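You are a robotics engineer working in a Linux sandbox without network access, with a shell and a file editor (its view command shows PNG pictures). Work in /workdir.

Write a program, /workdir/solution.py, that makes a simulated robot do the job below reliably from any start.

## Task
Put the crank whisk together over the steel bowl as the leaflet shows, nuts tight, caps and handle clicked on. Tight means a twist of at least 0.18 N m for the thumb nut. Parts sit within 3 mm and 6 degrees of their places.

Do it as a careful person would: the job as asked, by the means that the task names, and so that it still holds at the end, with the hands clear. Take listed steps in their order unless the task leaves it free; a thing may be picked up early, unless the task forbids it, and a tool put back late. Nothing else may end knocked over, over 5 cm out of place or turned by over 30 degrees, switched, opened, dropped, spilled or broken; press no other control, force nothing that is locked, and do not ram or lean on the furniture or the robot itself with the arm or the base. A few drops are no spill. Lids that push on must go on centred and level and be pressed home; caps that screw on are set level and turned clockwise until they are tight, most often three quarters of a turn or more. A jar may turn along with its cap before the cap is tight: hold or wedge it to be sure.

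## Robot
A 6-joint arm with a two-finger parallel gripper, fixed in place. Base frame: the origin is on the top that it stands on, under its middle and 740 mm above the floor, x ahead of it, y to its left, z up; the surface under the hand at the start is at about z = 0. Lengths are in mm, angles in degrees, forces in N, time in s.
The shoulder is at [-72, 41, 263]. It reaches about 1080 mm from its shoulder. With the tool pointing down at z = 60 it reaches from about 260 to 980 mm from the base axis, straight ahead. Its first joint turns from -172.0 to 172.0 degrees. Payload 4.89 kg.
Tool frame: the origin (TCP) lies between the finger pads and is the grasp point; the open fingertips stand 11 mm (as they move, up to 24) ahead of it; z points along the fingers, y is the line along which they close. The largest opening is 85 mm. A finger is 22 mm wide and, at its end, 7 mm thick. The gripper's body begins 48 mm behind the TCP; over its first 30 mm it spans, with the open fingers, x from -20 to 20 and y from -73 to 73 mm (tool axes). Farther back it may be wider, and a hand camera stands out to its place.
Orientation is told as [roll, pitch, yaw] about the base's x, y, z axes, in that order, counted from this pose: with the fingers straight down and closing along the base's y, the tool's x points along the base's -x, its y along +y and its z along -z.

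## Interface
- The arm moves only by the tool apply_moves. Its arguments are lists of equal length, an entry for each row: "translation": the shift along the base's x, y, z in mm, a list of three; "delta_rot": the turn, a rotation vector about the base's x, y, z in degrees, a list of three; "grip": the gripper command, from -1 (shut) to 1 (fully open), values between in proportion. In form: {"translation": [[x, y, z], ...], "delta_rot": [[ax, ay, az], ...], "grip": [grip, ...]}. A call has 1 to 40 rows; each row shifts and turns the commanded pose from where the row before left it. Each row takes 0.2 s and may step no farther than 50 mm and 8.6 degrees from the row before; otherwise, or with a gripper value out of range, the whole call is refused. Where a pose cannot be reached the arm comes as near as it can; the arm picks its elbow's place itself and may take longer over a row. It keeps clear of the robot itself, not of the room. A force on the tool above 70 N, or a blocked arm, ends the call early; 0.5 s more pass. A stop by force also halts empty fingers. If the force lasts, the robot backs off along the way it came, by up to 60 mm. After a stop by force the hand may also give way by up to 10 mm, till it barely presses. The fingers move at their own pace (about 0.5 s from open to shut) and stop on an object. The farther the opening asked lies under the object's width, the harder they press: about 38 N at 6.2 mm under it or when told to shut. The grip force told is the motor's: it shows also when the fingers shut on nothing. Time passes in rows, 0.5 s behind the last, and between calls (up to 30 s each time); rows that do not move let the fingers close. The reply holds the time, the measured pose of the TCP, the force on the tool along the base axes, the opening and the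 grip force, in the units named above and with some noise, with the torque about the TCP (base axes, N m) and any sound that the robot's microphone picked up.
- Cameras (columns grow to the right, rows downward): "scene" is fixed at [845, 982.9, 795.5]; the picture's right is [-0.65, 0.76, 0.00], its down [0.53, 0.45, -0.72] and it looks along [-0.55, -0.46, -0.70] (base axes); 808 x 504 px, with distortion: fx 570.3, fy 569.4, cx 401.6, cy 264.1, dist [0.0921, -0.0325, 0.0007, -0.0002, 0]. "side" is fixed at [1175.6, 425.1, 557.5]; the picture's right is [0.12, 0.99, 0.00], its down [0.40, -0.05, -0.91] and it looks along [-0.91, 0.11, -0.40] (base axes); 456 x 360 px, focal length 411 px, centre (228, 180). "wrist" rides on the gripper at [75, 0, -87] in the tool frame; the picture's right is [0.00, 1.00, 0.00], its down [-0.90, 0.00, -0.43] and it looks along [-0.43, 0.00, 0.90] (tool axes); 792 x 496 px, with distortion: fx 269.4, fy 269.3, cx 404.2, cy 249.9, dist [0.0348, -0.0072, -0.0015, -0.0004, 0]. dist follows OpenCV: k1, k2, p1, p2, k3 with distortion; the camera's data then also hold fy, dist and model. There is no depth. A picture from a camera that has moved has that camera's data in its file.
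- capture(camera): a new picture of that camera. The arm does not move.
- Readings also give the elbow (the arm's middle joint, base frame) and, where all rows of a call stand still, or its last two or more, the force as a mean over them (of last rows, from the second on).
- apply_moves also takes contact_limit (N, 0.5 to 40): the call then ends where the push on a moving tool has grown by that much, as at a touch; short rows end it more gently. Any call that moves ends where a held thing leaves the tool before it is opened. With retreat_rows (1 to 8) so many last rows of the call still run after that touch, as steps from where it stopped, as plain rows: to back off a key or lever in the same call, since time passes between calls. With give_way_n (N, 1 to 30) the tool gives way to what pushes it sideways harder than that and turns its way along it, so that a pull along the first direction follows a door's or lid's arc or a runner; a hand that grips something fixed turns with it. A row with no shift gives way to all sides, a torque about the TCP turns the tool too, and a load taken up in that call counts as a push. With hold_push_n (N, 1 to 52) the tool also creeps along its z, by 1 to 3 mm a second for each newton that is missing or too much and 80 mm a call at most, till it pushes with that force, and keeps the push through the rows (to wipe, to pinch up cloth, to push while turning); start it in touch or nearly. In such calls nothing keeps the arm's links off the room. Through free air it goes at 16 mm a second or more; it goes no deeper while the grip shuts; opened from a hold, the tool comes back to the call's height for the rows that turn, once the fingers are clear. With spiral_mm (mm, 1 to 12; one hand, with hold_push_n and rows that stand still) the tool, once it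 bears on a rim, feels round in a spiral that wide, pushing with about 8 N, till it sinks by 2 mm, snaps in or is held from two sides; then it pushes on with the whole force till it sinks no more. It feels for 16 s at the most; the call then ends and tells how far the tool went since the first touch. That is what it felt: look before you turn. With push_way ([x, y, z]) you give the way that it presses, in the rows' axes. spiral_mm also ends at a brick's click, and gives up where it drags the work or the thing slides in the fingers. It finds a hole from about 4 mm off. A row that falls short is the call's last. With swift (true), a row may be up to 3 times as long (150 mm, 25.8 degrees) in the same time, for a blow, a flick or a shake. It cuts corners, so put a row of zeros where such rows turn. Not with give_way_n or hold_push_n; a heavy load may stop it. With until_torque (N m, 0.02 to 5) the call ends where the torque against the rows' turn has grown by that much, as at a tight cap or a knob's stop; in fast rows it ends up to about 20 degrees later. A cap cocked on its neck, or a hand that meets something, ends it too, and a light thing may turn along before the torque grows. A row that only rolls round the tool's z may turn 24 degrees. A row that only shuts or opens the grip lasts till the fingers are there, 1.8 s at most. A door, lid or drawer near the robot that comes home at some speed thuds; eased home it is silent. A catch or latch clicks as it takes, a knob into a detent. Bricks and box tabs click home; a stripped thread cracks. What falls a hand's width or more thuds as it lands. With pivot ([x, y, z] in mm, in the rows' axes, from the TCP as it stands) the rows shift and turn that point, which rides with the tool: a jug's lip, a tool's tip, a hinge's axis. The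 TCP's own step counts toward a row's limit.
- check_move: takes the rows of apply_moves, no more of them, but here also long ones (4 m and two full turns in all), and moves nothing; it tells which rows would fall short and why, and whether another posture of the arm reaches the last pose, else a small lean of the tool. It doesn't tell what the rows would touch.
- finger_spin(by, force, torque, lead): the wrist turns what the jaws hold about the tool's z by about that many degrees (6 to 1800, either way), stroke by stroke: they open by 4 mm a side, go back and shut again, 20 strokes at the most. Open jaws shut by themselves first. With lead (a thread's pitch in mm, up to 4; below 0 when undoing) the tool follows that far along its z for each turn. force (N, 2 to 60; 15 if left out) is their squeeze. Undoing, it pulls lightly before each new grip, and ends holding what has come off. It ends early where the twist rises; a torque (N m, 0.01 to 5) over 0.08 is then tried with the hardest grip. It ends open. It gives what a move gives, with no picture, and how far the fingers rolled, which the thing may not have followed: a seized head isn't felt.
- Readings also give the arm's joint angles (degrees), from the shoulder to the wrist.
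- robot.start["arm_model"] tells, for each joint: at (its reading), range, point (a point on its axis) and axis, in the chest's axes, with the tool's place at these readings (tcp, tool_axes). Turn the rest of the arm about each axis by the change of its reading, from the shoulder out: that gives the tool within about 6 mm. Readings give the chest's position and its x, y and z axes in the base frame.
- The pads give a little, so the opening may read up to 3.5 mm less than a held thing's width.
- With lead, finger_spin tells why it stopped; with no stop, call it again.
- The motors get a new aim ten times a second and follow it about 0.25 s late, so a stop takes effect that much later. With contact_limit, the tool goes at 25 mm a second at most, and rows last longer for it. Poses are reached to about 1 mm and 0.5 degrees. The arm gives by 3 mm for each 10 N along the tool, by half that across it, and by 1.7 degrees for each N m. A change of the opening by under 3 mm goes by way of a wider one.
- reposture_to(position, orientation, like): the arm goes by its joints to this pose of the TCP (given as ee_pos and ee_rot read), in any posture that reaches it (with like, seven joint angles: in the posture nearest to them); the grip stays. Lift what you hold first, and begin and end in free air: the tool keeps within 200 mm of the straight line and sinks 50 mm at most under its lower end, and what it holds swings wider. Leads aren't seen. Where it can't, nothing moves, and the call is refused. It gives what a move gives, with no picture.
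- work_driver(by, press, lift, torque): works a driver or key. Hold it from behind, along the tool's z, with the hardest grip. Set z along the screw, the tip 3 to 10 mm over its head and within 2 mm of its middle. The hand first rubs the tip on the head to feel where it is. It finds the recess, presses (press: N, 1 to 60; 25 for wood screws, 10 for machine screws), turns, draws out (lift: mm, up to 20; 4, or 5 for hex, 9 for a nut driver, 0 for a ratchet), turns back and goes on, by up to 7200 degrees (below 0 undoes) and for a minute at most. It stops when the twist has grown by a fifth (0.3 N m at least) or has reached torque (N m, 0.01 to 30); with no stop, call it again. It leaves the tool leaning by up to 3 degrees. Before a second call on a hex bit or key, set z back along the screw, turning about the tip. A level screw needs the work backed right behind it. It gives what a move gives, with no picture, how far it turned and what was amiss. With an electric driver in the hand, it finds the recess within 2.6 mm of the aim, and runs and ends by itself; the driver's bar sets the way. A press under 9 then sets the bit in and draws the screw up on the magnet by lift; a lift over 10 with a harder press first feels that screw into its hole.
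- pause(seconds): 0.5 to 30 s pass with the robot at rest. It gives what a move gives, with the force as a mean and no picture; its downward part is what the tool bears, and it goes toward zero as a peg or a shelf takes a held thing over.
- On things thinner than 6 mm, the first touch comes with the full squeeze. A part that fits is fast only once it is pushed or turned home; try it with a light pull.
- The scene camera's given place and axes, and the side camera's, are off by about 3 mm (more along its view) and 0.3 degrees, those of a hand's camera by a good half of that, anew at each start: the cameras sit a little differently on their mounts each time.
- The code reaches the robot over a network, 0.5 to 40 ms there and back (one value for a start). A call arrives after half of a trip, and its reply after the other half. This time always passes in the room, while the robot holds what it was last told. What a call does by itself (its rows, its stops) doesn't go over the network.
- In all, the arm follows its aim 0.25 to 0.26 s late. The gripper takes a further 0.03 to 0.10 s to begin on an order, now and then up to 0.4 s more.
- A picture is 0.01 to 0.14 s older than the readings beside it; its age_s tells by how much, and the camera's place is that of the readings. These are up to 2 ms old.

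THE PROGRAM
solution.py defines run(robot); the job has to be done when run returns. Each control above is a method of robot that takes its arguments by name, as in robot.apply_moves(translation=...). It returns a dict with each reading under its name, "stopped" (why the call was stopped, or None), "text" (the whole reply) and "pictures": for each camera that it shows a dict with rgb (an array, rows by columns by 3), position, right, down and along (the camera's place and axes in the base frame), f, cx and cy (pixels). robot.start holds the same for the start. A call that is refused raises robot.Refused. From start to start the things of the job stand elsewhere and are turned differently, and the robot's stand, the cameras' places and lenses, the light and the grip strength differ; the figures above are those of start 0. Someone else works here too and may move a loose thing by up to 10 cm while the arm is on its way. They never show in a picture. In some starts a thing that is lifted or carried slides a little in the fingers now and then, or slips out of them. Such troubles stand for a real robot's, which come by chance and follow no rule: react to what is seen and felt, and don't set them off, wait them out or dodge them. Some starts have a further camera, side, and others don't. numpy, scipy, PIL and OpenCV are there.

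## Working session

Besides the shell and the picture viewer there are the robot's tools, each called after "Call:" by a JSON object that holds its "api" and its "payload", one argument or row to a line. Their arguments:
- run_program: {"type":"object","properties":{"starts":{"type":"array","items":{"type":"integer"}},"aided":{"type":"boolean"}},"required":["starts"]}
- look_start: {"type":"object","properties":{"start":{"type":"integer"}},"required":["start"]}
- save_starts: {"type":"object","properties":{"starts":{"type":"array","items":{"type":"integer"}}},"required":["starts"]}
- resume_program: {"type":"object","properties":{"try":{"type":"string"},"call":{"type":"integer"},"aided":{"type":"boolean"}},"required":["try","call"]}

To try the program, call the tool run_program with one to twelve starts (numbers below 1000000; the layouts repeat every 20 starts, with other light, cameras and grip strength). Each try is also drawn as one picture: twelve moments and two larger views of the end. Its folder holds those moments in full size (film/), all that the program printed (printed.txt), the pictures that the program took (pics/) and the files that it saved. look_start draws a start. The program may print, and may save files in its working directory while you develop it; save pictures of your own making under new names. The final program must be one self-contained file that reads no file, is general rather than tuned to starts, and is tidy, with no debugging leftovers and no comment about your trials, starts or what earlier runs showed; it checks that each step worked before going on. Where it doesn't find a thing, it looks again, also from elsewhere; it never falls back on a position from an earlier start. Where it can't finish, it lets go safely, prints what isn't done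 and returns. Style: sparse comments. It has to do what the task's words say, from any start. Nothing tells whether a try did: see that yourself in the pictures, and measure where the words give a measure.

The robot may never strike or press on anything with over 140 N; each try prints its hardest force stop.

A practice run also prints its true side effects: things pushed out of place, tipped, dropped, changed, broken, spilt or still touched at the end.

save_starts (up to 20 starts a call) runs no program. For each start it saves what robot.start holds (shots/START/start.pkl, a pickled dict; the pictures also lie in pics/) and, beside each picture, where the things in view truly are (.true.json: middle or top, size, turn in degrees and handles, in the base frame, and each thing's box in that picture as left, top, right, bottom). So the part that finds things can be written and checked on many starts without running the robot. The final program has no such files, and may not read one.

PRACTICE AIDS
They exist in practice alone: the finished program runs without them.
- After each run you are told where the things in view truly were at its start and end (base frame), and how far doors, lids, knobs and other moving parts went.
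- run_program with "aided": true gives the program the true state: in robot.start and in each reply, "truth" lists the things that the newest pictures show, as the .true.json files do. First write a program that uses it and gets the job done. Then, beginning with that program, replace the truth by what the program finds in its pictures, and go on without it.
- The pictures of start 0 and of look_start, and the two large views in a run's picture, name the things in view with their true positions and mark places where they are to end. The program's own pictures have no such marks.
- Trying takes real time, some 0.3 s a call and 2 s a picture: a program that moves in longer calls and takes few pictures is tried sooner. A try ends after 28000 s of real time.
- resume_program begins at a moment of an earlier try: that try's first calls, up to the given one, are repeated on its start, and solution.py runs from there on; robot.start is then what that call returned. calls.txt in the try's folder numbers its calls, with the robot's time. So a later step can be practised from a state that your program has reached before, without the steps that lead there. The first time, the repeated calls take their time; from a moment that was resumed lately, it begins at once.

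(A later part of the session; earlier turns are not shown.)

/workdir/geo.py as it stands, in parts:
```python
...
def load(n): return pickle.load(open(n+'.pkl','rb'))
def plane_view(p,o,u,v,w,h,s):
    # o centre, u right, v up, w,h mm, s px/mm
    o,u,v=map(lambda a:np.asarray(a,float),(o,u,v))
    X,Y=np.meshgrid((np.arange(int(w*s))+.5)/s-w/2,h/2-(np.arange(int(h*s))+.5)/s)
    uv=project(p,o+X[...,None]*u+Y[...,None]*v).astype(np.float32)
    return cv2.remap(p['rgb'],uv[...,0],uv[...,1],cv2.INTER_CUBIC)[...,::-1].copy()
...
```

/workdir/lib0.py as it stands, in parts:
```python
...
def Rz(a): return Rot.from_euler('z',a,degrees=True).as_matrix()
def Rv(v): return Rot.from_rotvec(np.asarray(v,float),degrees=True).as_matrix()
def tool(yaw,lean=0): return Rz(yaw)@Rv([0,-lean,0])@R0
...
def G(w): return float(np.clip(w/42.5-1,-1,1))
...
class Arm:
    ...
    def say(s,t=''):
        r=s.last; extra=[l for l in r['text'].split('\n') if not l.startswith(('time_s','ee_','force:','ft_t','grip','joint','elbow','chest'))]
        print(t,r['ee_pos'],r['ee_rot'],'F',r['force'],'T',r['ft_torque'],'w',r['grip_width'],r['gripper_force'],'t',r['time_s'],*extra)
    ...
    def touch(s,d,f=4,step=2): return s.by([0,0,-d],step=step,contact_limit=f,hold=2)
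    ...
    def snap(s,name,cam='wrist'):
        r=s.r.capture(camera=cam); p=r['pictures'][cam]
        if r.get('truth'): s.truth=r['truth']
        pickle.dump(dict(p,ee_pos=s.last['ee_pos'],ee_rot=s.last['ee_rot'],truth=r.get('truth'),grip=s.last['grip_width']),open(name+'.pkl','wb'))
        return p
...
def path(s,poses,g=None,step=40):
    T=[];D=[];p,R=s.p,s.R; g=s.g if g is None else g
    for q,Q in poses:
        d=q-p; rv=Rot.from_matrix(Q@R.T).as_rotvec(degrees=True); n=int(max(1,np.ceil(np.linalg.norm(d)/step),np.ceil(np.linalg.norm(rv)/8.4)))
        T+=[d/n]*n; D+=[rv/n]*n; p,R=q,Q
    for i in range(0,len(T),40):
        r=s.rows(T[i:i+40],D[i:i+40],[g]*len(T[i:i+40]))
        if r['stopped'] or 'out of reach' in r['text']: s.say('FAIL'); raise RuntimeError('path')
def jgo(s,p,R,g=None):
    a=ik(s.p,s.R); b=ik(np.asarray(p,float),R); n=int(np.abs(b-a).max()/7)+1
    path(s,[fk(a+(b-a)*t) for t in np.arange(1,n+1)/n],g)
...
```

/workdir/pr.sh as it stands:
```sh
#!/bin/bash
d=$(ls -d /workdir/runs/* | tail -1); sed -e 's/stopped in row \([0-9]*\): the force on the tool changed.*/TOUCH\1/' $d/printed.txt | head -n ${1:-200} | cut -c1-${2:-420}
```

View /workdir/v/a.png

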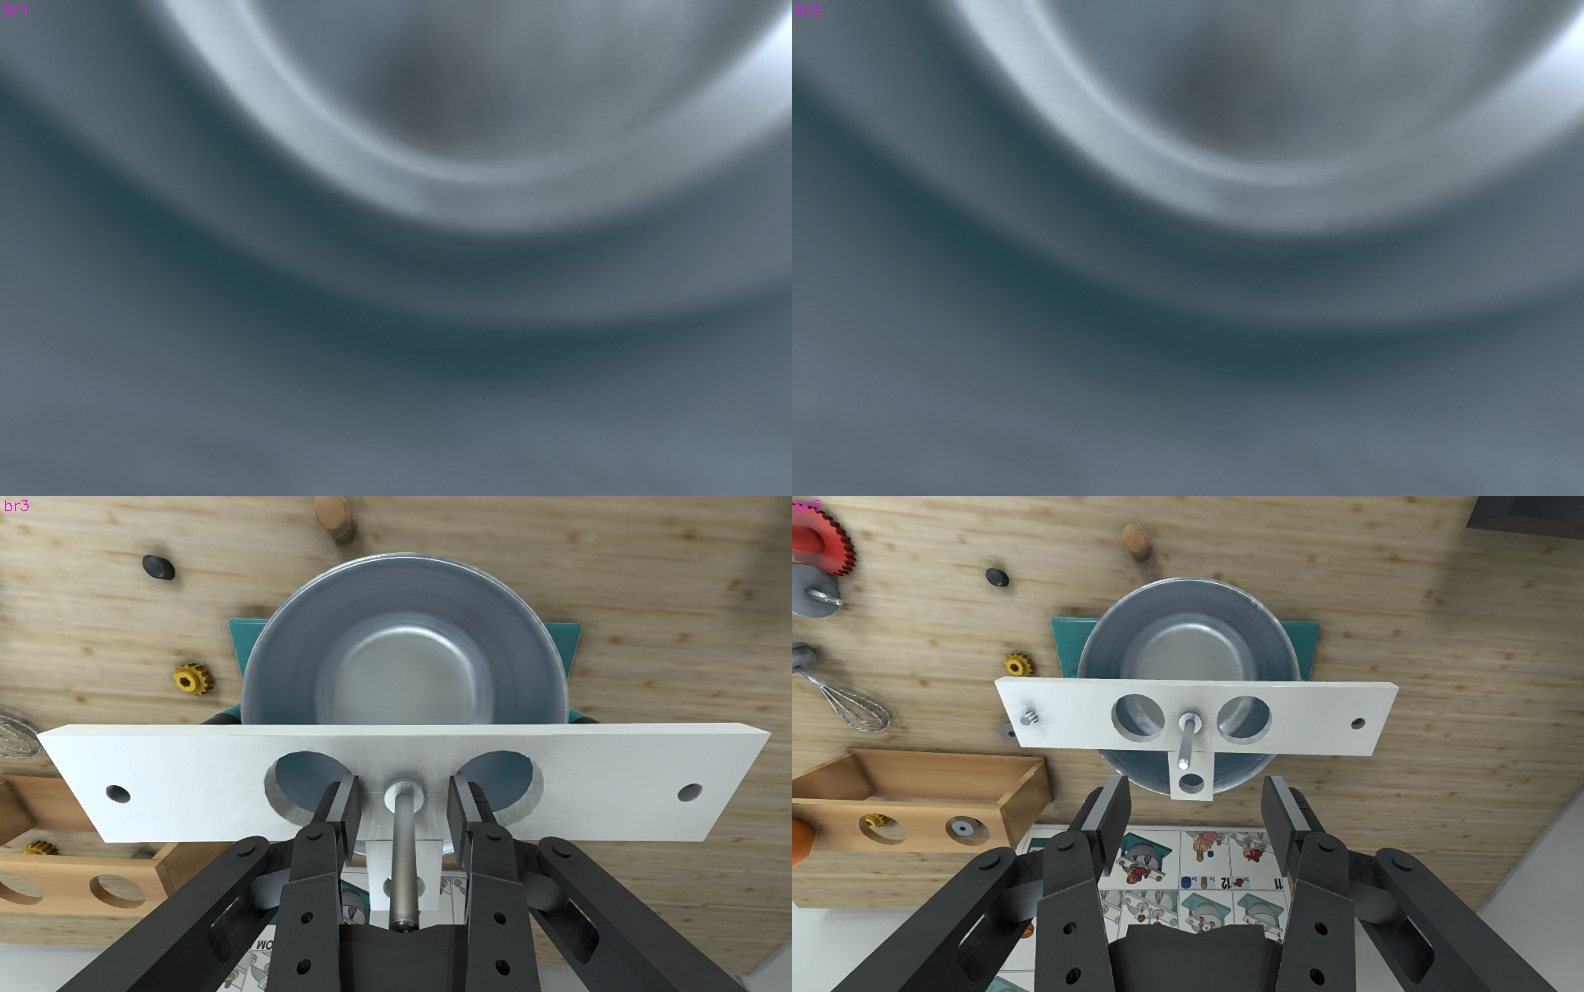

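```bash
mkdir -p /workdir/src; cd /workdir
cat > src/a_geometry.py <<'E'
"""Assembles the crank whisk over the steel bowl, in the order of the leaflet. Millimetres and degrees."""
import itertools

import cv2
import numpy as np
from scipy import ndimage
from scipy.spatial.transform import Rotation

X, Y, Z = np.eye(3)
ZERO = np.zeros(3)
DOWN = np.diag([-1.0, 1.0, -1.0])


class Trouble(Exception):
    """A step did not go as meant."""


# ---------------------------------------------------------------- geometry

def norm(v):
    return np.linalg.norm(v, axis=-1)


def unit(v):
    return v / np.maximum(norm(v), 1e-9)[..., None]


def turn(vector):
    return cv2.Rodrigues(np.radians(np.asarray(vector, float)))[0]


def turn_vector(matrix):
    return Rotation.from_matrix(matrix).as_rotvec(degrees=True)


def heading(angle):
    return np.array([np.cos(np.radians(angle)), np.sin(np.radians(angle)), 0.0])


def bearing(v):
    return np.degrees(np.arctan2(v[1], v[0]))


def angle_between(a, b):
    return np.degrees(np.arccos(np.clip(a @ b, -1, 1)))


def wrap(angle, period=360):
    return (angle + period / 2) % period - period / 2


def flat(v):
    return np.array([v[0], v[1], 0.0])


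class Pose:
    def __init__(self, p=ZERO, R=np.eye(3)):
        self.p, self.R = np.array(p, float), np.array(R, float)

    def __matmul__(self, other):
        return Pose(self.out(other.p), self.R @ other.R)

    def inverse(self):
        return Pose(-self.p @ self.R, self.R.T)

    def out(self, points):
        return np.asarray(points) @ self.R.T + self.p

    def into(self, points):
        return (np.asarray(points) - self.p) @ self.R

    def shifted(self, by):
        return Pose(self.p + by, self.R)

    def nudged(self, twist):
        return Pose(self.p + twist[:3], turn(twist[3:]) @ self.R)

    def toward(self, other, share):
        return self.nudged(share * np.r_[other.p - self.p, turn_vector(other.R @ self.R.T)])

    @property
    def axis(self):
        return self.R[:, 2]

    @property
    def yaw(self):
        return bearing(self.R[:, 0])

    @property
    def tilt(self):
        return angle_between(self.axis, Z)


def upright(p, yaw=0.0):
    return Pose(p, turn(yaw * Z))


def along(p, axis):
    x = unit(np.cross(Y if abs(axis[1]) < 0.9 else X, axis))
    return Pose(p, np.c_[x, np.cross(axis, x), axis])


def tool_pose(p, yaw, lean=0.0):
    """Fingers down, the camera behind as seen along yaw; lean tips the fingers forward."""
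    return Pose(p, turn(yaw * Z) @ turn(-lean * Y) @ DOWN)


class Solid:
    """A box, or a cylinder along its z, given by its half sizes."""

    def __init__(self, pose, half, round_):
        self.pose, self.half, self.round = pose, np.array(half, float), round_

    def moved(self, pose):
        return Solid(pose @ self.pose, self.half, self.round)

    def distance(self, points):
        q = np.abs(self.pose.into(points))
        if self.round:
            d = np.stack([np.hypot(q[..., 0], q[..., 1]) - self.half[0], q[..., 2] - self.half[2]], -1)
        else:
            d = q - self.half
        return norm(np.maximum(d, 0)) + np.minimum(d.max(-1), 0)

    def hides(self, points, eye):
        o = self.pose.into(eye)
        d = self.pose.into(points) - o + 1e-9
        t = np.sort([(-self.half - o) / d, (self.half - o) / d], axis=0)
        enter, leave = t[0].max(-1), t[1].min(-1)
        if self.round:
            a, b = (d[..., :2] ** 2).sum(-1), d[..., :2] @ o[:2]
            root = np.sqrt(np.maximum(b * b - a * (o[:2] @ o[:2] - self.half[0] ** 2), 0))
            enter, leave = np.maximum(enter, (-b - root) / a), np.minimum(leave, (-b + root) / a)
        return (enter < leave) & (enter < 1) & (leave > 0)

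    def skin(self, gap):
        """Points over the surface, no farther apart than gap."""
        x, y, z = (np.linspace(-h, h, int(np.ceil(2 * h / gap)) + 1) for h in self.half)
        if self.round:
            r = self.half[0]
            rings = [(r, h) for h in z] + [(q, h) for q in np.arange(r - gap, 0, -gap) for h in z[[0, -1]]]
            points = np.vstack([q * circle(max(6, int(6.3 * q / gap) + 1)) + h * Z for q, h in rings])
        else:
            points = np.array(list(itertools.product(x, y, z)))
            points = points[(np.abs(points) > self.half - 1e-6).any(1)]
        return self.pose.out(points)


def circle(count):
    a = (np.arange(count) + 0.5) * 2 * np.pi / count
    return np.c_[np.cos(a), np.sin(a), np.zeros(count)]


def box(x, y, z):
    low, high = np.array([x, y, z], float).T
    return Solid(Pose((low + high) / 2), (high - low) / 2, False)


def rod(radius, z0, z1, x=0.0, y=0.0):
    return Solid(Pose([x, y, (z0 + z1) / 2]), [radius, radius, (z1 - z0) / 2], True)


def distance_to(solids, points):
    d = np.full(np.shape(points)[:-1], 1e3)
    for solid in solids:
        d = np.minimum(d, solid.distance(points))
    return d


def hidden_by(solids, points, eye):
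    hidden = np.zeros(np.shape(points)[:-1], bool)
    for solid in solids:
        hidden |= solid.hides(points, eye)
    return hidden


def rim(radius, z, face=1, x=0.0, y=0.0, hole=False):
    """Edge samples of a circle: place, tangent and the normals of the two faces that meet there."""
    out = circle(int(np.clip(4 * radius, 24, 120)))
    return np.stack([radius * out + [x, y, z], np.cross(Z, out), face * Z + 0 * out, -out if hole else out], 1)


def ridge(a, b, first, second):
    a, b = np.array(a, float), np.array(b, float)
    count = int(np.clip(norm(b - a) / 3, 4, 50))
    return np.array([[a + (b - a) * (i + 0.5) / count, unit(b - a), first, second] for i in range(count)])


def top_ridges(x, y, z):
    return np.vstack([ridge([x[0], v, z], [x[1], v, z], Z, s * Y) for v, s in zip(y, (-1, 1))]
                     + [ridge([u, y[0], z], [u, y[1], z], Z, s * X) for u, s in zip(x, (-1, 1))])


class Shape:
    """Solids for clearance and hiding; edges and the flanks of rods for fitting to pictures."""

    def __init__(self, solids, edges=(), flanks=(), cover=None):
        self.solids, self.flanks = solids, flanks
        self.cover = solids if cover is None else cover
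        self.edges = np.vstack(edges) if len(edges) else np.zeros((0, 4, 3))

    def outline(self, eye, creases):
        """Places, tangents and outward directions of the edges seen from eye, in the shape's axes."""
        place, tangent, first, second = self.edges.transpose(1, 0, 2)
        sight = unit(eye - place)
        a, b = (first * sight).sum(1), (second * sight).sum(1)
        keep = (a * b < 0) | (creases & (a > 0) & (b > 0))
        parts = [np.stack([place, tangent, unit(first + second)], 1)[keep]]
        for flank in self.flanks:
            offset, radius, half = flat(eye - flank.pose.p), flank.half[0], flank.half[2]
            if norm(offset) > 1.5 * radius:
                for side in (-1, 1):
                    out = heading(bearing(offset) + side * np.degrees(np.arccos(radius / norm(offset))))
                    count = max(3, int(half))
                    parts.append(np.array([[flank.pose.p + radius * out + h * Z, Z, out]
                                           for h in (np.arange(count) + 0.5) / count * 2 * half - half]))
        return np.vstack(parts).transpose(1, 0, 2)
E
cat > src/c_vision.py <<'E'


# ---------------------------------------------------------------- pictures

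class View:
    """A picture with its camera; a hand camera's place follows from the tool's pose and the mount."""

    def __init__(self, picture, tool=None, width=0.0, mount=None):
        self.rgb = np.ascontiguousarray(picture["rgb"])
        self.focal = np.array([picture["f"], picture.get("fy", picture["f"])])
        self.centre = np.array([picture["cx"], picture["cy"]])
        self.dist = np.array(picture.get("dist", np.zeros(5)), float)
        self.fixed = Pose(picture["position"], np.c_[picture["right"], picture["down"], picture["along"]])
        self.tool, self.mount = tool, mount
        self.hand = [] if tool is None else [solid.moved(tool) for solid in hand_solids(width)]

    @property
    def camera(self):
        return self.fixed if self.tool is None else self.tool @ self.mount

    def project(self, points, camera=None):
        c = (camera or self.camera).into(points)
        x, y = (np.clip(c[..., i] / np.maximum(c[..., 2], 1e-3), -1.9, 1.9) for i in (0, 1))
        k1, k2, p1, p2 = self.dist[:4]
        r2 = x * x + y * y
        gain = 1 + k1 * r2 + k2 * r2 * r2
        return self.centre + self.focal * np.stack([x * gain + 2 * p1 * x * y + p2 * (r2 + 2 * x * x),
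                                                    y * gain + p1 * (r2 + 2 * y * y) + 2 * p2 * x * y], -1)

    def rays(self, pixels):
        pixels = np.asarray(pixels, float)
        plain = cv2.undistortPoints(((pixels - self.centre) / self.focal).reshape(-1, 1, 2), np.eye(3), self.dist)
        return unit(np.c_[plain[:, 0], np.ones(len(plain))] @ self.camera.R.T).reshape(*pixels.shape[:-1], 3)

    def at_height(self, pixels, z):
        rays, eye = self.rays(pixels), self.camera.p
        return eye + rays * ((z - eye[2]) / np.minimum(rays[..., 2], -1e-3))[..., None]

    def shows(self, points, solids=(), border=3):
        uv = self.project(points)
        inside = ((uv > border) & (uv < np.array(self.rgb.shape[1::-1]) - 1 - border)).all(-1)
        return inside & ~hidden_by([*self.hand, *solids], points, self.camera.p)

    def contrast(self):
        """Brightness and two stretched colour differences."""
        mix = np.array([[0.3, 0.5, 0.2], [1.0, -1.0, 0.0], [0.3, 0.3, -0.6]], np.float32)
        return cv2.transform(self.rgb.astype(np.float32), mix)


def sample(image, pixels):
    grid = np.asarray(pixels, np.float32).reshape(-1, 2)
    padded = np.pad(grid, ((0, -len(grid) % 512), (0, 0))).reshape(-1, 512, 2)
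    if not len(grid):
        return np.zeros((*np.shape(pixels)[:-1], *image.shape[2:]), np.float32)
    values = cv2.remap(image, padded, None, cv2.INTER_LINEAR, borderMode=cv2.BORDER_REPLICATE)
    return values.reshape(-1, *image.shape[2:])[:len(grid)].reshape(*np.shape(pixels)[:-1], *image.shape[2:])


class Trace:
    """A shape's outline in one view, with the picture's edge strength across each of its samples."""
    STEP = 0.5

    def __init__(self, view, shape, pose, solids, reach, creases=False):
        place, tangent, out = shape.outline(pose.into(view.camera.p), creases)
        own = [solid.moved(pose) for solid in shape.cover]
        seen = view.shows(pose.out(place + 0.8 * out), [*own, *solids])
        self.view, self.place, self.share = view, place[seen], seen.mean() if len(seen) else 0.0
        points = pose.out(self.place)
        self.pixel = view.project(points)
        ahead = unit(view.project(points + 0.1 * tangent[seen] @ pose.R.T) - self.pixel)
        normal = ahead[:, ::-1] * [1, -1]
        outward = view.project(points + 0.1 * out[seen] @ pose.R.T) - self.pixel
        self.normal = normal * np.where((normal * outward).sum(1) < 0, -1, 1)[:, None]
        self.offsets = np.arange(-reach - 1, reach + 1.01, self.STEP)
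        across = self.pixel[:, None] + self.offsets[:, None] * self.normal[:, None]
        image = view.contrast()
        profile = sum(sample(image, across + s * ahead[:, None]) for s in (-1, 0, 1)) / 3
        self.strength = norm(ndimage.gaussian_filter1d(profile, 1.3, axis=1, order=1, mode="nearest")) / self.STEP

    def shift(self, pose, camera=None):
        """How far the samples lie outside their first places, in pixels, at another pose."""
        return ((self.view.project(pose.out(self.place), camera) - self.pixel) * self.normal).sum(-1)

    def score(self, shifts):
        index = np.clip(np.rint((shifts - self.offsets[0]) / self.STEP).astype(int), 0, len(self.offsets) - 1)
        s = self.strength[np.arange(len(self.place)), index]
        return (s / (s + 8)).sum(-1)

    def nearest_edges(self, spread):
        """The offset of the likeliest edge at each sample, and its weight."""
        s = self.strength
        peak = (s[:, 1:-1] >= s[:, :-2]) & (s[:, 1:-1] > s[:, 2:])
        worth = peak * np.sqrt(s[:, 1:-1]) * np.exp(-0.5 * (self.offsets[1:-1] / spread) ** 2)
        rows, best = np.arange(len(s)), worth.argmax(1) + 1
        a, b, c = s[rows, best - 1], s[rows, best], s[rows, best + 1]
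        fine = np.clip(0.5 * (a - c) / np.minimum(a - 2 * b + c, -1e-6), -1, 1)
        return self.offsets[best] + fine * self.STEP, peak.any(1) * b ** 2 / (b ** 2 + 16)


def robust_step(jacobian, offsets, weights, scale, prior):
    step = np.zeros(jacobian.shape[1])
    for width in (4 * scale, 2 * scale, scale, scale):
        w = weights / (1 + ((offsets - jacobian @ step) / width) ** 2) ** 2
        step = np.linalg.solve(jacobian.T @ (w[:, None] * jacobian) + np.diag(prior), jacobian.T @ (w * offsets))
    return step


SLIDE = np.eye(6)[:2]
SLIDE_TURN = np.eye(6)[[0, 1, 5]]
SHIFT = np.eye(6)[:3]
FREE = np.eye(6)


def fit(shape, pose, views, ways, solids=(), search=0.0, creases=False):
    """Moves a shape along the given twists till its outline lies on the pictures' edges.

    Returns the pose and the share of the outline that is matched."""
    def traces(reach):
        found = [Trace(view, shape, pose, solids, reach, creases) for view in views]
        found = [trace for trace in found if len(trace.place)]
        return found, [np.array([trace.shift(pose.nudged(0.05 * way)) * 20 for way in ways]).T for trace in found]

    if search:
        nearest = min(norm(view.camera.p - pose.p) for view in views)
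        pitch = nearest / views[0].focal[0]
        found, slopes = traces(np.ceil(1.5 * search / pitch) + 2)
        steps = np.linspace(-search, search, 2 * int(min(np.ceil(search / pitch), 16)) + 1)
        grid = np.array(list(itertools.product(steps, steps)))
        grid = grid[norm(grid) <= search + 1e-6]
        if found:
            worth = sum(trace.score(grid @ slope[:, :2].T) for trace, slope in zip(found, slopes))
            pose = pose.nudged(grid[worth.argmax()] @ ways[:2])
    matched = 0.0
    for spread in (3.0, 2.0, 1.2, 1.0):
        found, slopes = traces(np.ceil(2 * spread))
        if sum(len(trace.place) for trace in found) < 12:
            return pose, 0.0
        offsets, weights = np.hstack([trace.nearest_edges(spread) for trace in found])
        jacobian = np.c_[np.vstack(slopes), np.ones(len(offsets))]
        step = robust_step(jacobian, offsets, weights, 0.5 * spread, np.r_[np.full(len(ways), 0.02), 0.02 * len(offsets)])
        pose = pose.nudged(step[:-1] @ ways)
        matched = np.mean(weights * (np.abs(offsets - jacobian @ step) < 0.8))
    return pose, matched


def calibrate(mount, views, shape, pose, solids):
    """Finds how the hand camera sits on the tool from several views of one thing; changes mount."""
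    for spread in (5.0, 3.0, 2.0, 1.2, 1.0, 1.0):
        found = [Trace(view, shape, pose, solids, np.ceil(2 * spread)) for view in views]
        found = [trace for trace in found if len(trace.place)]
        offsets, weights = np.hstack([trace.nearest_edges(spread) for trace in found])
        jacobian = 20 * np.vstack([np.array(
            [trace.shift(pose, trace.view.tool @ mount.nudged(0.05 * way)) for way in FREE]
            + [trace.shift(pose.nudged(0.05 * way)) for way in SLIDE_TURN]).T for trace in found])
        jacobian = np.c_[jacobian, np.ones(len(offsets))]
        step = robust_step(jacobian, offsets, weights, 0.5 * spread, np.r_[0.1, 0.1, 0.1, 5, 5, 5, 0.01, 0.01, 0.01, 5])
        better = mount.nudged(step[:6])
        mount.p, mount.R = better.p, better.R
        pose = pose.nudged(step[6:9] @ SLIDE_TURN)
    return pose, np.mean(weights * (np.abs(offsets - jacobian @ step) < 0.8))
E
cat > src/b_parts.py <<'E'


# ---------------------------------------------------------------- the parts and the hand

POST, SPINDLE, TAB = 128.0, 42.0, 64.5
SHAPES = {}
SHAPES["bridge"] = Shape(
    [box((-147, 147), (-29, 29), (0, 12)), box((-20, 20), (29, 84), (0, 12)), rod(9, 12, 17), rod(4, 17, 73)],
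    [top_ridges((-147, 147), (-29, 29), 12), top_ridges((-20, 20), (28, 84), 12), rim(11.5, 12, y=TAB, hole=True)]
    + [rim(r, 12, x=s * x, hole=True) for r, x in ((5, POST), (21.25, SPINDLE)) for s in (-1, 1)],
    cover=[box((-147, 147), (-29, 29), (0, 12)), box((-20, 20), (29, 84), (0, 12)), rod(5, 17, 73)])


def tip_ahead(width):
    return np.sqrt(57.15 ** 2 - (width / 2 - 6) ** 2) - 32.85


def hand_solids(width):
    tip, half = tip_ahead(width), width / 2
    solids = [box((-20, 20), (-73, 73), (-78, -48))]
    for s in (-1, 1):
        solids += [box((-11, 11), sorted((s * half, s * (half + 9))), (tip - 38, tip)),
                   box((-19, 19), sorted((s * half, s * (half + 30))), (-48, tip - 30))]
    return solids
E
cat > dev.py <<'E'
import glob,pickle,sys,os
for _f in sorted(glob.glob('/workdir/src/*.py')): exec(compile(open(_f).read(),_f,'exec'))
np.set_printoptions(precision=2,suppress=True,linewidth=170)
def nominal():
    s,c=np.sin(np.radians(25.46)),np.cos(np.radians(25.46))
    return Pose([75,0,-87],np.c_[[0,1,0],[-c,0,-s],[-s,0,c]])
def loadview(n,mount):
    p=pickle.load(open(n if n.endswith('.pkl') else n+'.pkl','rb'))
    return View(p,Pose(p['ee_pos'],Rotation.from_euler('xyz',p['ee_rot'],degrees=True).as_matrix()@DOWN),p.get('grip') or 85,mount)
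def overlay(view,items,scale=3,pad=25,solids=(),creases=False,size=None):
    tr=[Trace(view,sh,pose,solids,3,creases) for sh,pose in items]
    px=np.vstack([t.pixel for t in tr])
    if not len(px): px=view.project(items[0][1].p)[None]
    H,W=view.rgb.shape[:2]
    lo=np.clip(px.min(0)-pad,0,[W-9,H-9]).astype(int); hi=np.clip(px.max(0)+pad,lo+8,[W,H]).astype(int)
    if size: scale=min(size/(hi-lo).max(),8)
    im=cv2.resize(view.rgb[lo[1]:hi[1],lo[0]:hi[0],::-1].copy(),None,fx=scale,fy=scale,interpolation=cv2.INTER_CUBIC)
    for q in px: cv2.circle(im,tuple(np.rint(((q-lo+.5)*scale-.5)*8).astype(int).tolist()),8,(255,0,255),-1,cv2.LINE_AA,3)
    return im
def sheet(ims,cols,name='/workdir/v/a.png'):
    H=max(i.shape[0] for i in ims);W=max(i.shape[1] for i in ims)
    out=np.zeros((H*-(-len(ims)//cols),W*cols,3),np.uint8)
    for k,i in enumerate(ims): out[k//cols*H:k//cols*H+i.shape[0],k%cols*W:k%cols*W+i.shape[1]]=i
    cv2.imwrite(name,out)
E
cat > solution.py <<'E'
import os,sys
sys.path.insert(0,'/workdir')
from lib0 import *
CAM=np.array([75,0,-87.])
def run(robot):
    a=Arm(robot)
    B=np.array([406,400,0.]); k=0
    a.jgo([420,200,300],tool(0))
    for h,yaw,lean,off in ((300,-90,0,0),(300,0,0,0),(300,90,0,0),(300,180,0,0),(330,180,-20,-40),(280,90,-20,-30),(280,90,15,0),(280,20,-20,-60),(280,-70,-20,40),(420,-70,0,0),(420,90,0,0)):
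        R=tool(yaw,lean); p=B+[0,0,h]+off*Rz(yaw)[:,0]-R@CAM
        a.jgo(p,R); a.snap(f'c{k}'); k+=1
    # noise against row length
    a.jgo([600,100,250],tool(0))
    for L in (0.04,0.06,0.09,0.12,0.2):
        E=[]
        for i in range(8):
            q=a.pose()[0]; d=np.array([L*(-1)**i,0,0]); a.rows([d]*5,[Z]*5,[1]*5); E.append(a.pose()[0]-q-5*d)
        print(L,np.std(E,0).round(2))
    from geo import onplane
    sc=robot.start['pictures']['scene']; c=sc['position']+sc['along']*520
    for w in (85,20):
        a.jgo(c-[0,0,60],tool(156),G(w)); a.snap(f'h{w}a','scene'); a.jgo(c-[0,0,60],tool(66)); a.snap(f'h{w}b','scene')
        a.jgo(c,tool(66)@Rv([42,0,0])); a.say(); a.snap(f'h{w}c','scene'); a.jgo(c,tool(156,-42)); a.snap(f'h{w}d','scene')
E
```

```text
(no output)
```

Call:
{"api": "run_program", "payload": {
  "starts": [1],
  "aided": true
}}

```text
start 1: the program ran to its end; ended at 126 s after 80 calls; force stops 0; side effects: none; picture: runs/010_start1/film.png
truly, at the start (base frame, mm): whisk stand middle [381.0, 290.0, 79.0], turned 4.0 degrees; bowl ring middle [129.0, 258.0, 6.0], turned -16.0 degrees; footed steel bowl middle [-3.0, 488.0, 52.0], turned -82.0 degrees; gear bridge middle [406.0, 442.0, 37.0], turned 0.0 degrees; spacer middle [650.0, 277.0, 20.0], turned 160.0 degrees; wire whisk middle [801.0, 324.0, 22.0], turned -142.0 degrees; small gear middle [839.0, 535.0, 9.0], turned -117.0 degrees; spacer middle [657.0, 331.0, 20.0], turned -90.0 degrees; wire whisk middle [798.0, 219.0, 22.0], turned -115.0 degrees; small gear middle [588.0, 288.0, 9.0], turned 159.0 degrees; crank gear middle [767.0, 193.0, 32.0], turned 47.0 degrees; sugar funnel middle [785.0, 455.0, 116.0], turned 0.0 degrees; thumb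 nut middle [715.0, 542.0, 8.0], turned 179.0 degrees; spindle cap middle [592.0, 197.0, 7.0], turned -68.0 degrees; thumb nut middle [610.0, 376.0, 8.0], turned -114.0 degrees; spindle cap middle [874.0, 329.0, 7.0], turned 29.0 degrees
truly, at the end (base frame, mm): whisk stand middle [381.0, 290.0, 79.0], turned 4.0 degrees; bowl ring middle [129.0, 258.0, 6.0], turned -16.0 degrees; footed steel bowl middle [-3.0, 488.0, 52.0], turned -82.0 degrees; gear bridge middle [406.0, 442.0, 37.0], turned 0.0 degrees; spacer middle [650.0, 277.0, 20.0], turned 160.0 degrees; wire whisk middle [801.0, 324.0, 22.0], turned -142.0 degrees; small gear middle [839.0, 535.0, 9.0], turned -117.0 degrees; spacer middle [657.0, 331.0, 20.0], turned -90.0 degrees; wire whisk middle [798.0, 219.0, 22.0], turned -115.0 degrees; small gear middle [588.0, 288.0, 9.0], turned 159.0 degrees; crank gear middle [767.0, 193.0, 32.0], turned 47.0 degrees; sugar funnel middle [785.0, 455.0, 116.0], turned 0.0 degrees; thumb nut middle [715.0, 542.0, 8.0], turned 179.0 degrees; spindle cap middle [592.0, 197.0, 7.0], turned -68.0 degrees; thumb nut middle [610.0, 376.0, 8.0], turned -114.0 degrees; spindle cap middle [874.0, 329.0, 7.0], turned 29.0 degrees
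0.04 [0.2  0.33 0.03]
0.06 [0.96 0.77 0.63]
0.09 [0.37 0.48 0.49]
0.12 [0.54 0.32 0.51]
0.2 [0.71 0.57 0.58]
 [820.4, 118.7, 467.4] [-42.0, -0.2, 66.1] F [0.4, 0.6, 0.3] T [0.02, 0.0, -0.01] w 85.4 0.1 t 111.1
 [818.7, 119.8, 466.3] [-42.1, -0.2, 65.9] F [-0.2, 0.5, 0.3] T [0.01, 0.01, 0.02] w 19.7 0.0 t 122.4
```

```bash
cd /workdir; cat > t1.py <<'E'
from dev import *
import time
m=nominal(); V=[loadview(f'runs/010_start1/c{k}',m) for k in range(11)]
B=upright([406,415,0],0)
for idx in ([0,1,2,3],[4,5,6,7,8],[0,2],[1,3],[9,10],list(range(9))):
    n=nominal(); m.p,m.R=n.p,n.R; t=time.time()
    vs=[V[i] for i in idx]
    p,q=fit(SHAPES['bridge'],B,vs,SLIDE_TURN,search=6)
    p,q=calibrate(m,vs,SHAPES['bridge'],p,[])
    print(idx,m.p,turn_vector(m.R@n.R.T),p.p,round(p.yaw,2),round(q,2),round(time.time()-t,2))
for v in V:
    r,q=fit(SHAPES['bridge'],p,[v],FREE[[0,1,2,5]]); print(r.p,round(r.yaw,2),round(q,2))
sheet([overlay(V[i],[(SHAPES['bridge'],p)],size=1500) for i in (0,2)],1)
E
python3 t1.py
```

```text
[0, 1, 2, 3] [ 74.83   0.17 -87.68] [ 0.03 -0.17  0.26] [406.4  414.63   0.  ] -0.11 0.97 0.44
[4, 5, 6, 7, 8] [ 73.87   0.22 -87.59] [ 0.04 -0.03 -0.15] [406.32 414.64   0.  ] 0.27 0.98 0.51
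[0, 2] [ 73.62   0.29 -87.64] [0.05 0.07 0.  ] [406.35 414.65   0.  ] 0.14 0.97 0.22
[1, 3] [ 74.59   0.75 -87.93] [ 0.15 -0.12  0.  ] [406.32 414.61   0.  ] 0.15 0.98 0.21
[9, 10] [ 73.52   0.48 -88.08] [ 0.11 -0.   -0.  ] [406.37 414.44   0.  ] 0.19 0.98 0.22
[0, 1, 2, 3, 4, 5, 6, 7, 8] [ 74.05   0.19 -87.74] [ 0.03 -0.03 -0.15] [406.3  414.63   0.  ] 0.29 0.97 0.92
[406.27 414.57   0.13] 0.28 0.95
[406.32 414.66  -0.22] 0.27 0.98
[406.35 414.74   0.04] 0.33 0.97
[406.23 414.59  -0.51] 0.32 0.98
[406.29 414.7   -0.54] 0.28 0.98
[406.31 414.6   -0.38] 0.3 0.98
[406.33 414.34  -0.01] 0.31 0.97
[406.37 414.71  -0.19] 0.25 0.98
[406.22 414.8   -0.06] 0.24 0.98
[406.5  414.84  -0.32] 0.33 0.98
[406.05 414.12  -0.37] 0.35 0.97
```

View /workdir/v/a.png

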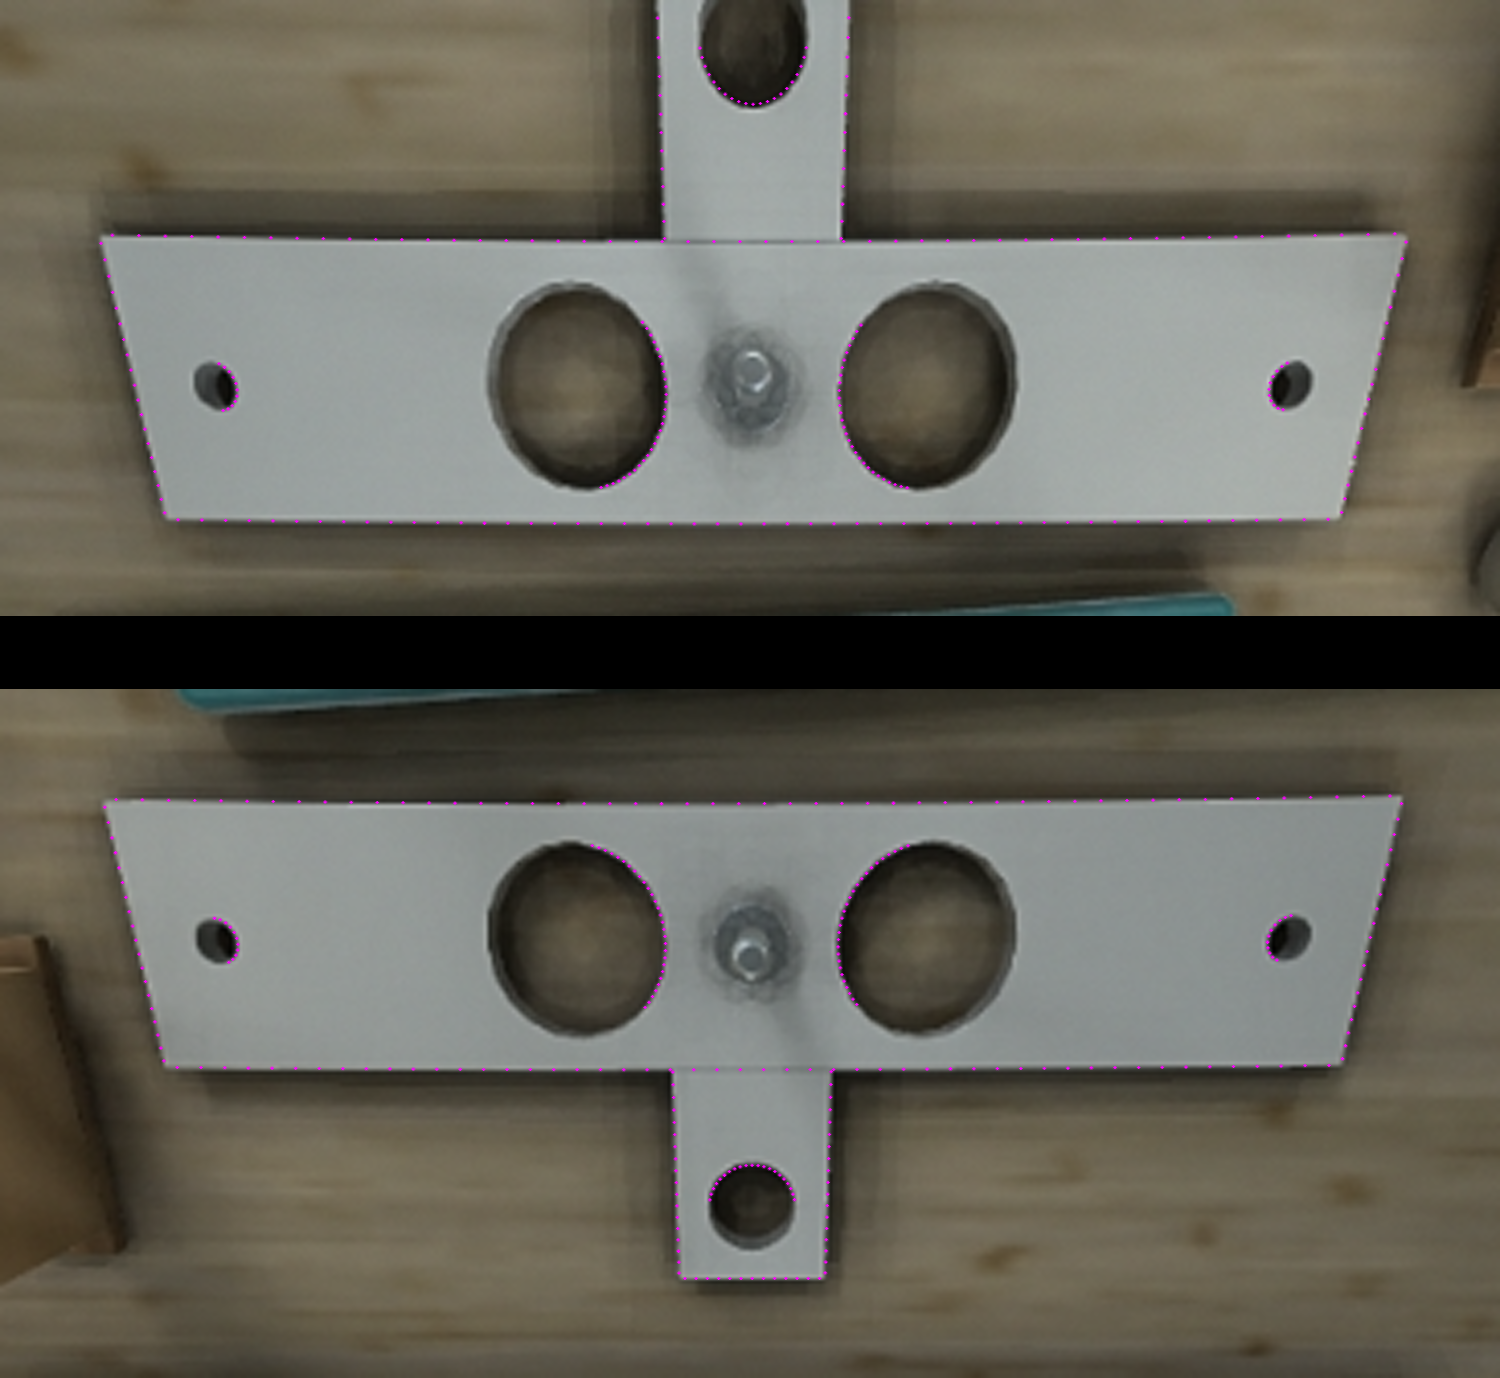

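```bash
cd /workdir; cat > t2.py <<'E'
from dev import *
import geo
ims=[]
for n in ('h85c','h20c','h85d'):
    p=geo.load('runs/010_start1/'+n); T=Pose(p['ee_pos'],Rotation.from_euler('xyz',p['ee_rot'],degrees=True).as_matrix()@DOWN)
    u=T.R[:,0] if n[-1]=='c' else T.R[:,1]
    print(n,T.into(p['position']))
    ims.append(geo.grid(geo.plane_view(p,T.out([0,0,-100]),u,-T.axis,240,290,2.2),240,290,2.2,20,oy=100))
sheet(ims,3)
E
python3 t2.py
```

```text
h85c [  -0.4  -516.06  -52.87]
h20c [  -1.31 -518.37  -51.44]
h85d [516.96   0.45 -53.26]
```

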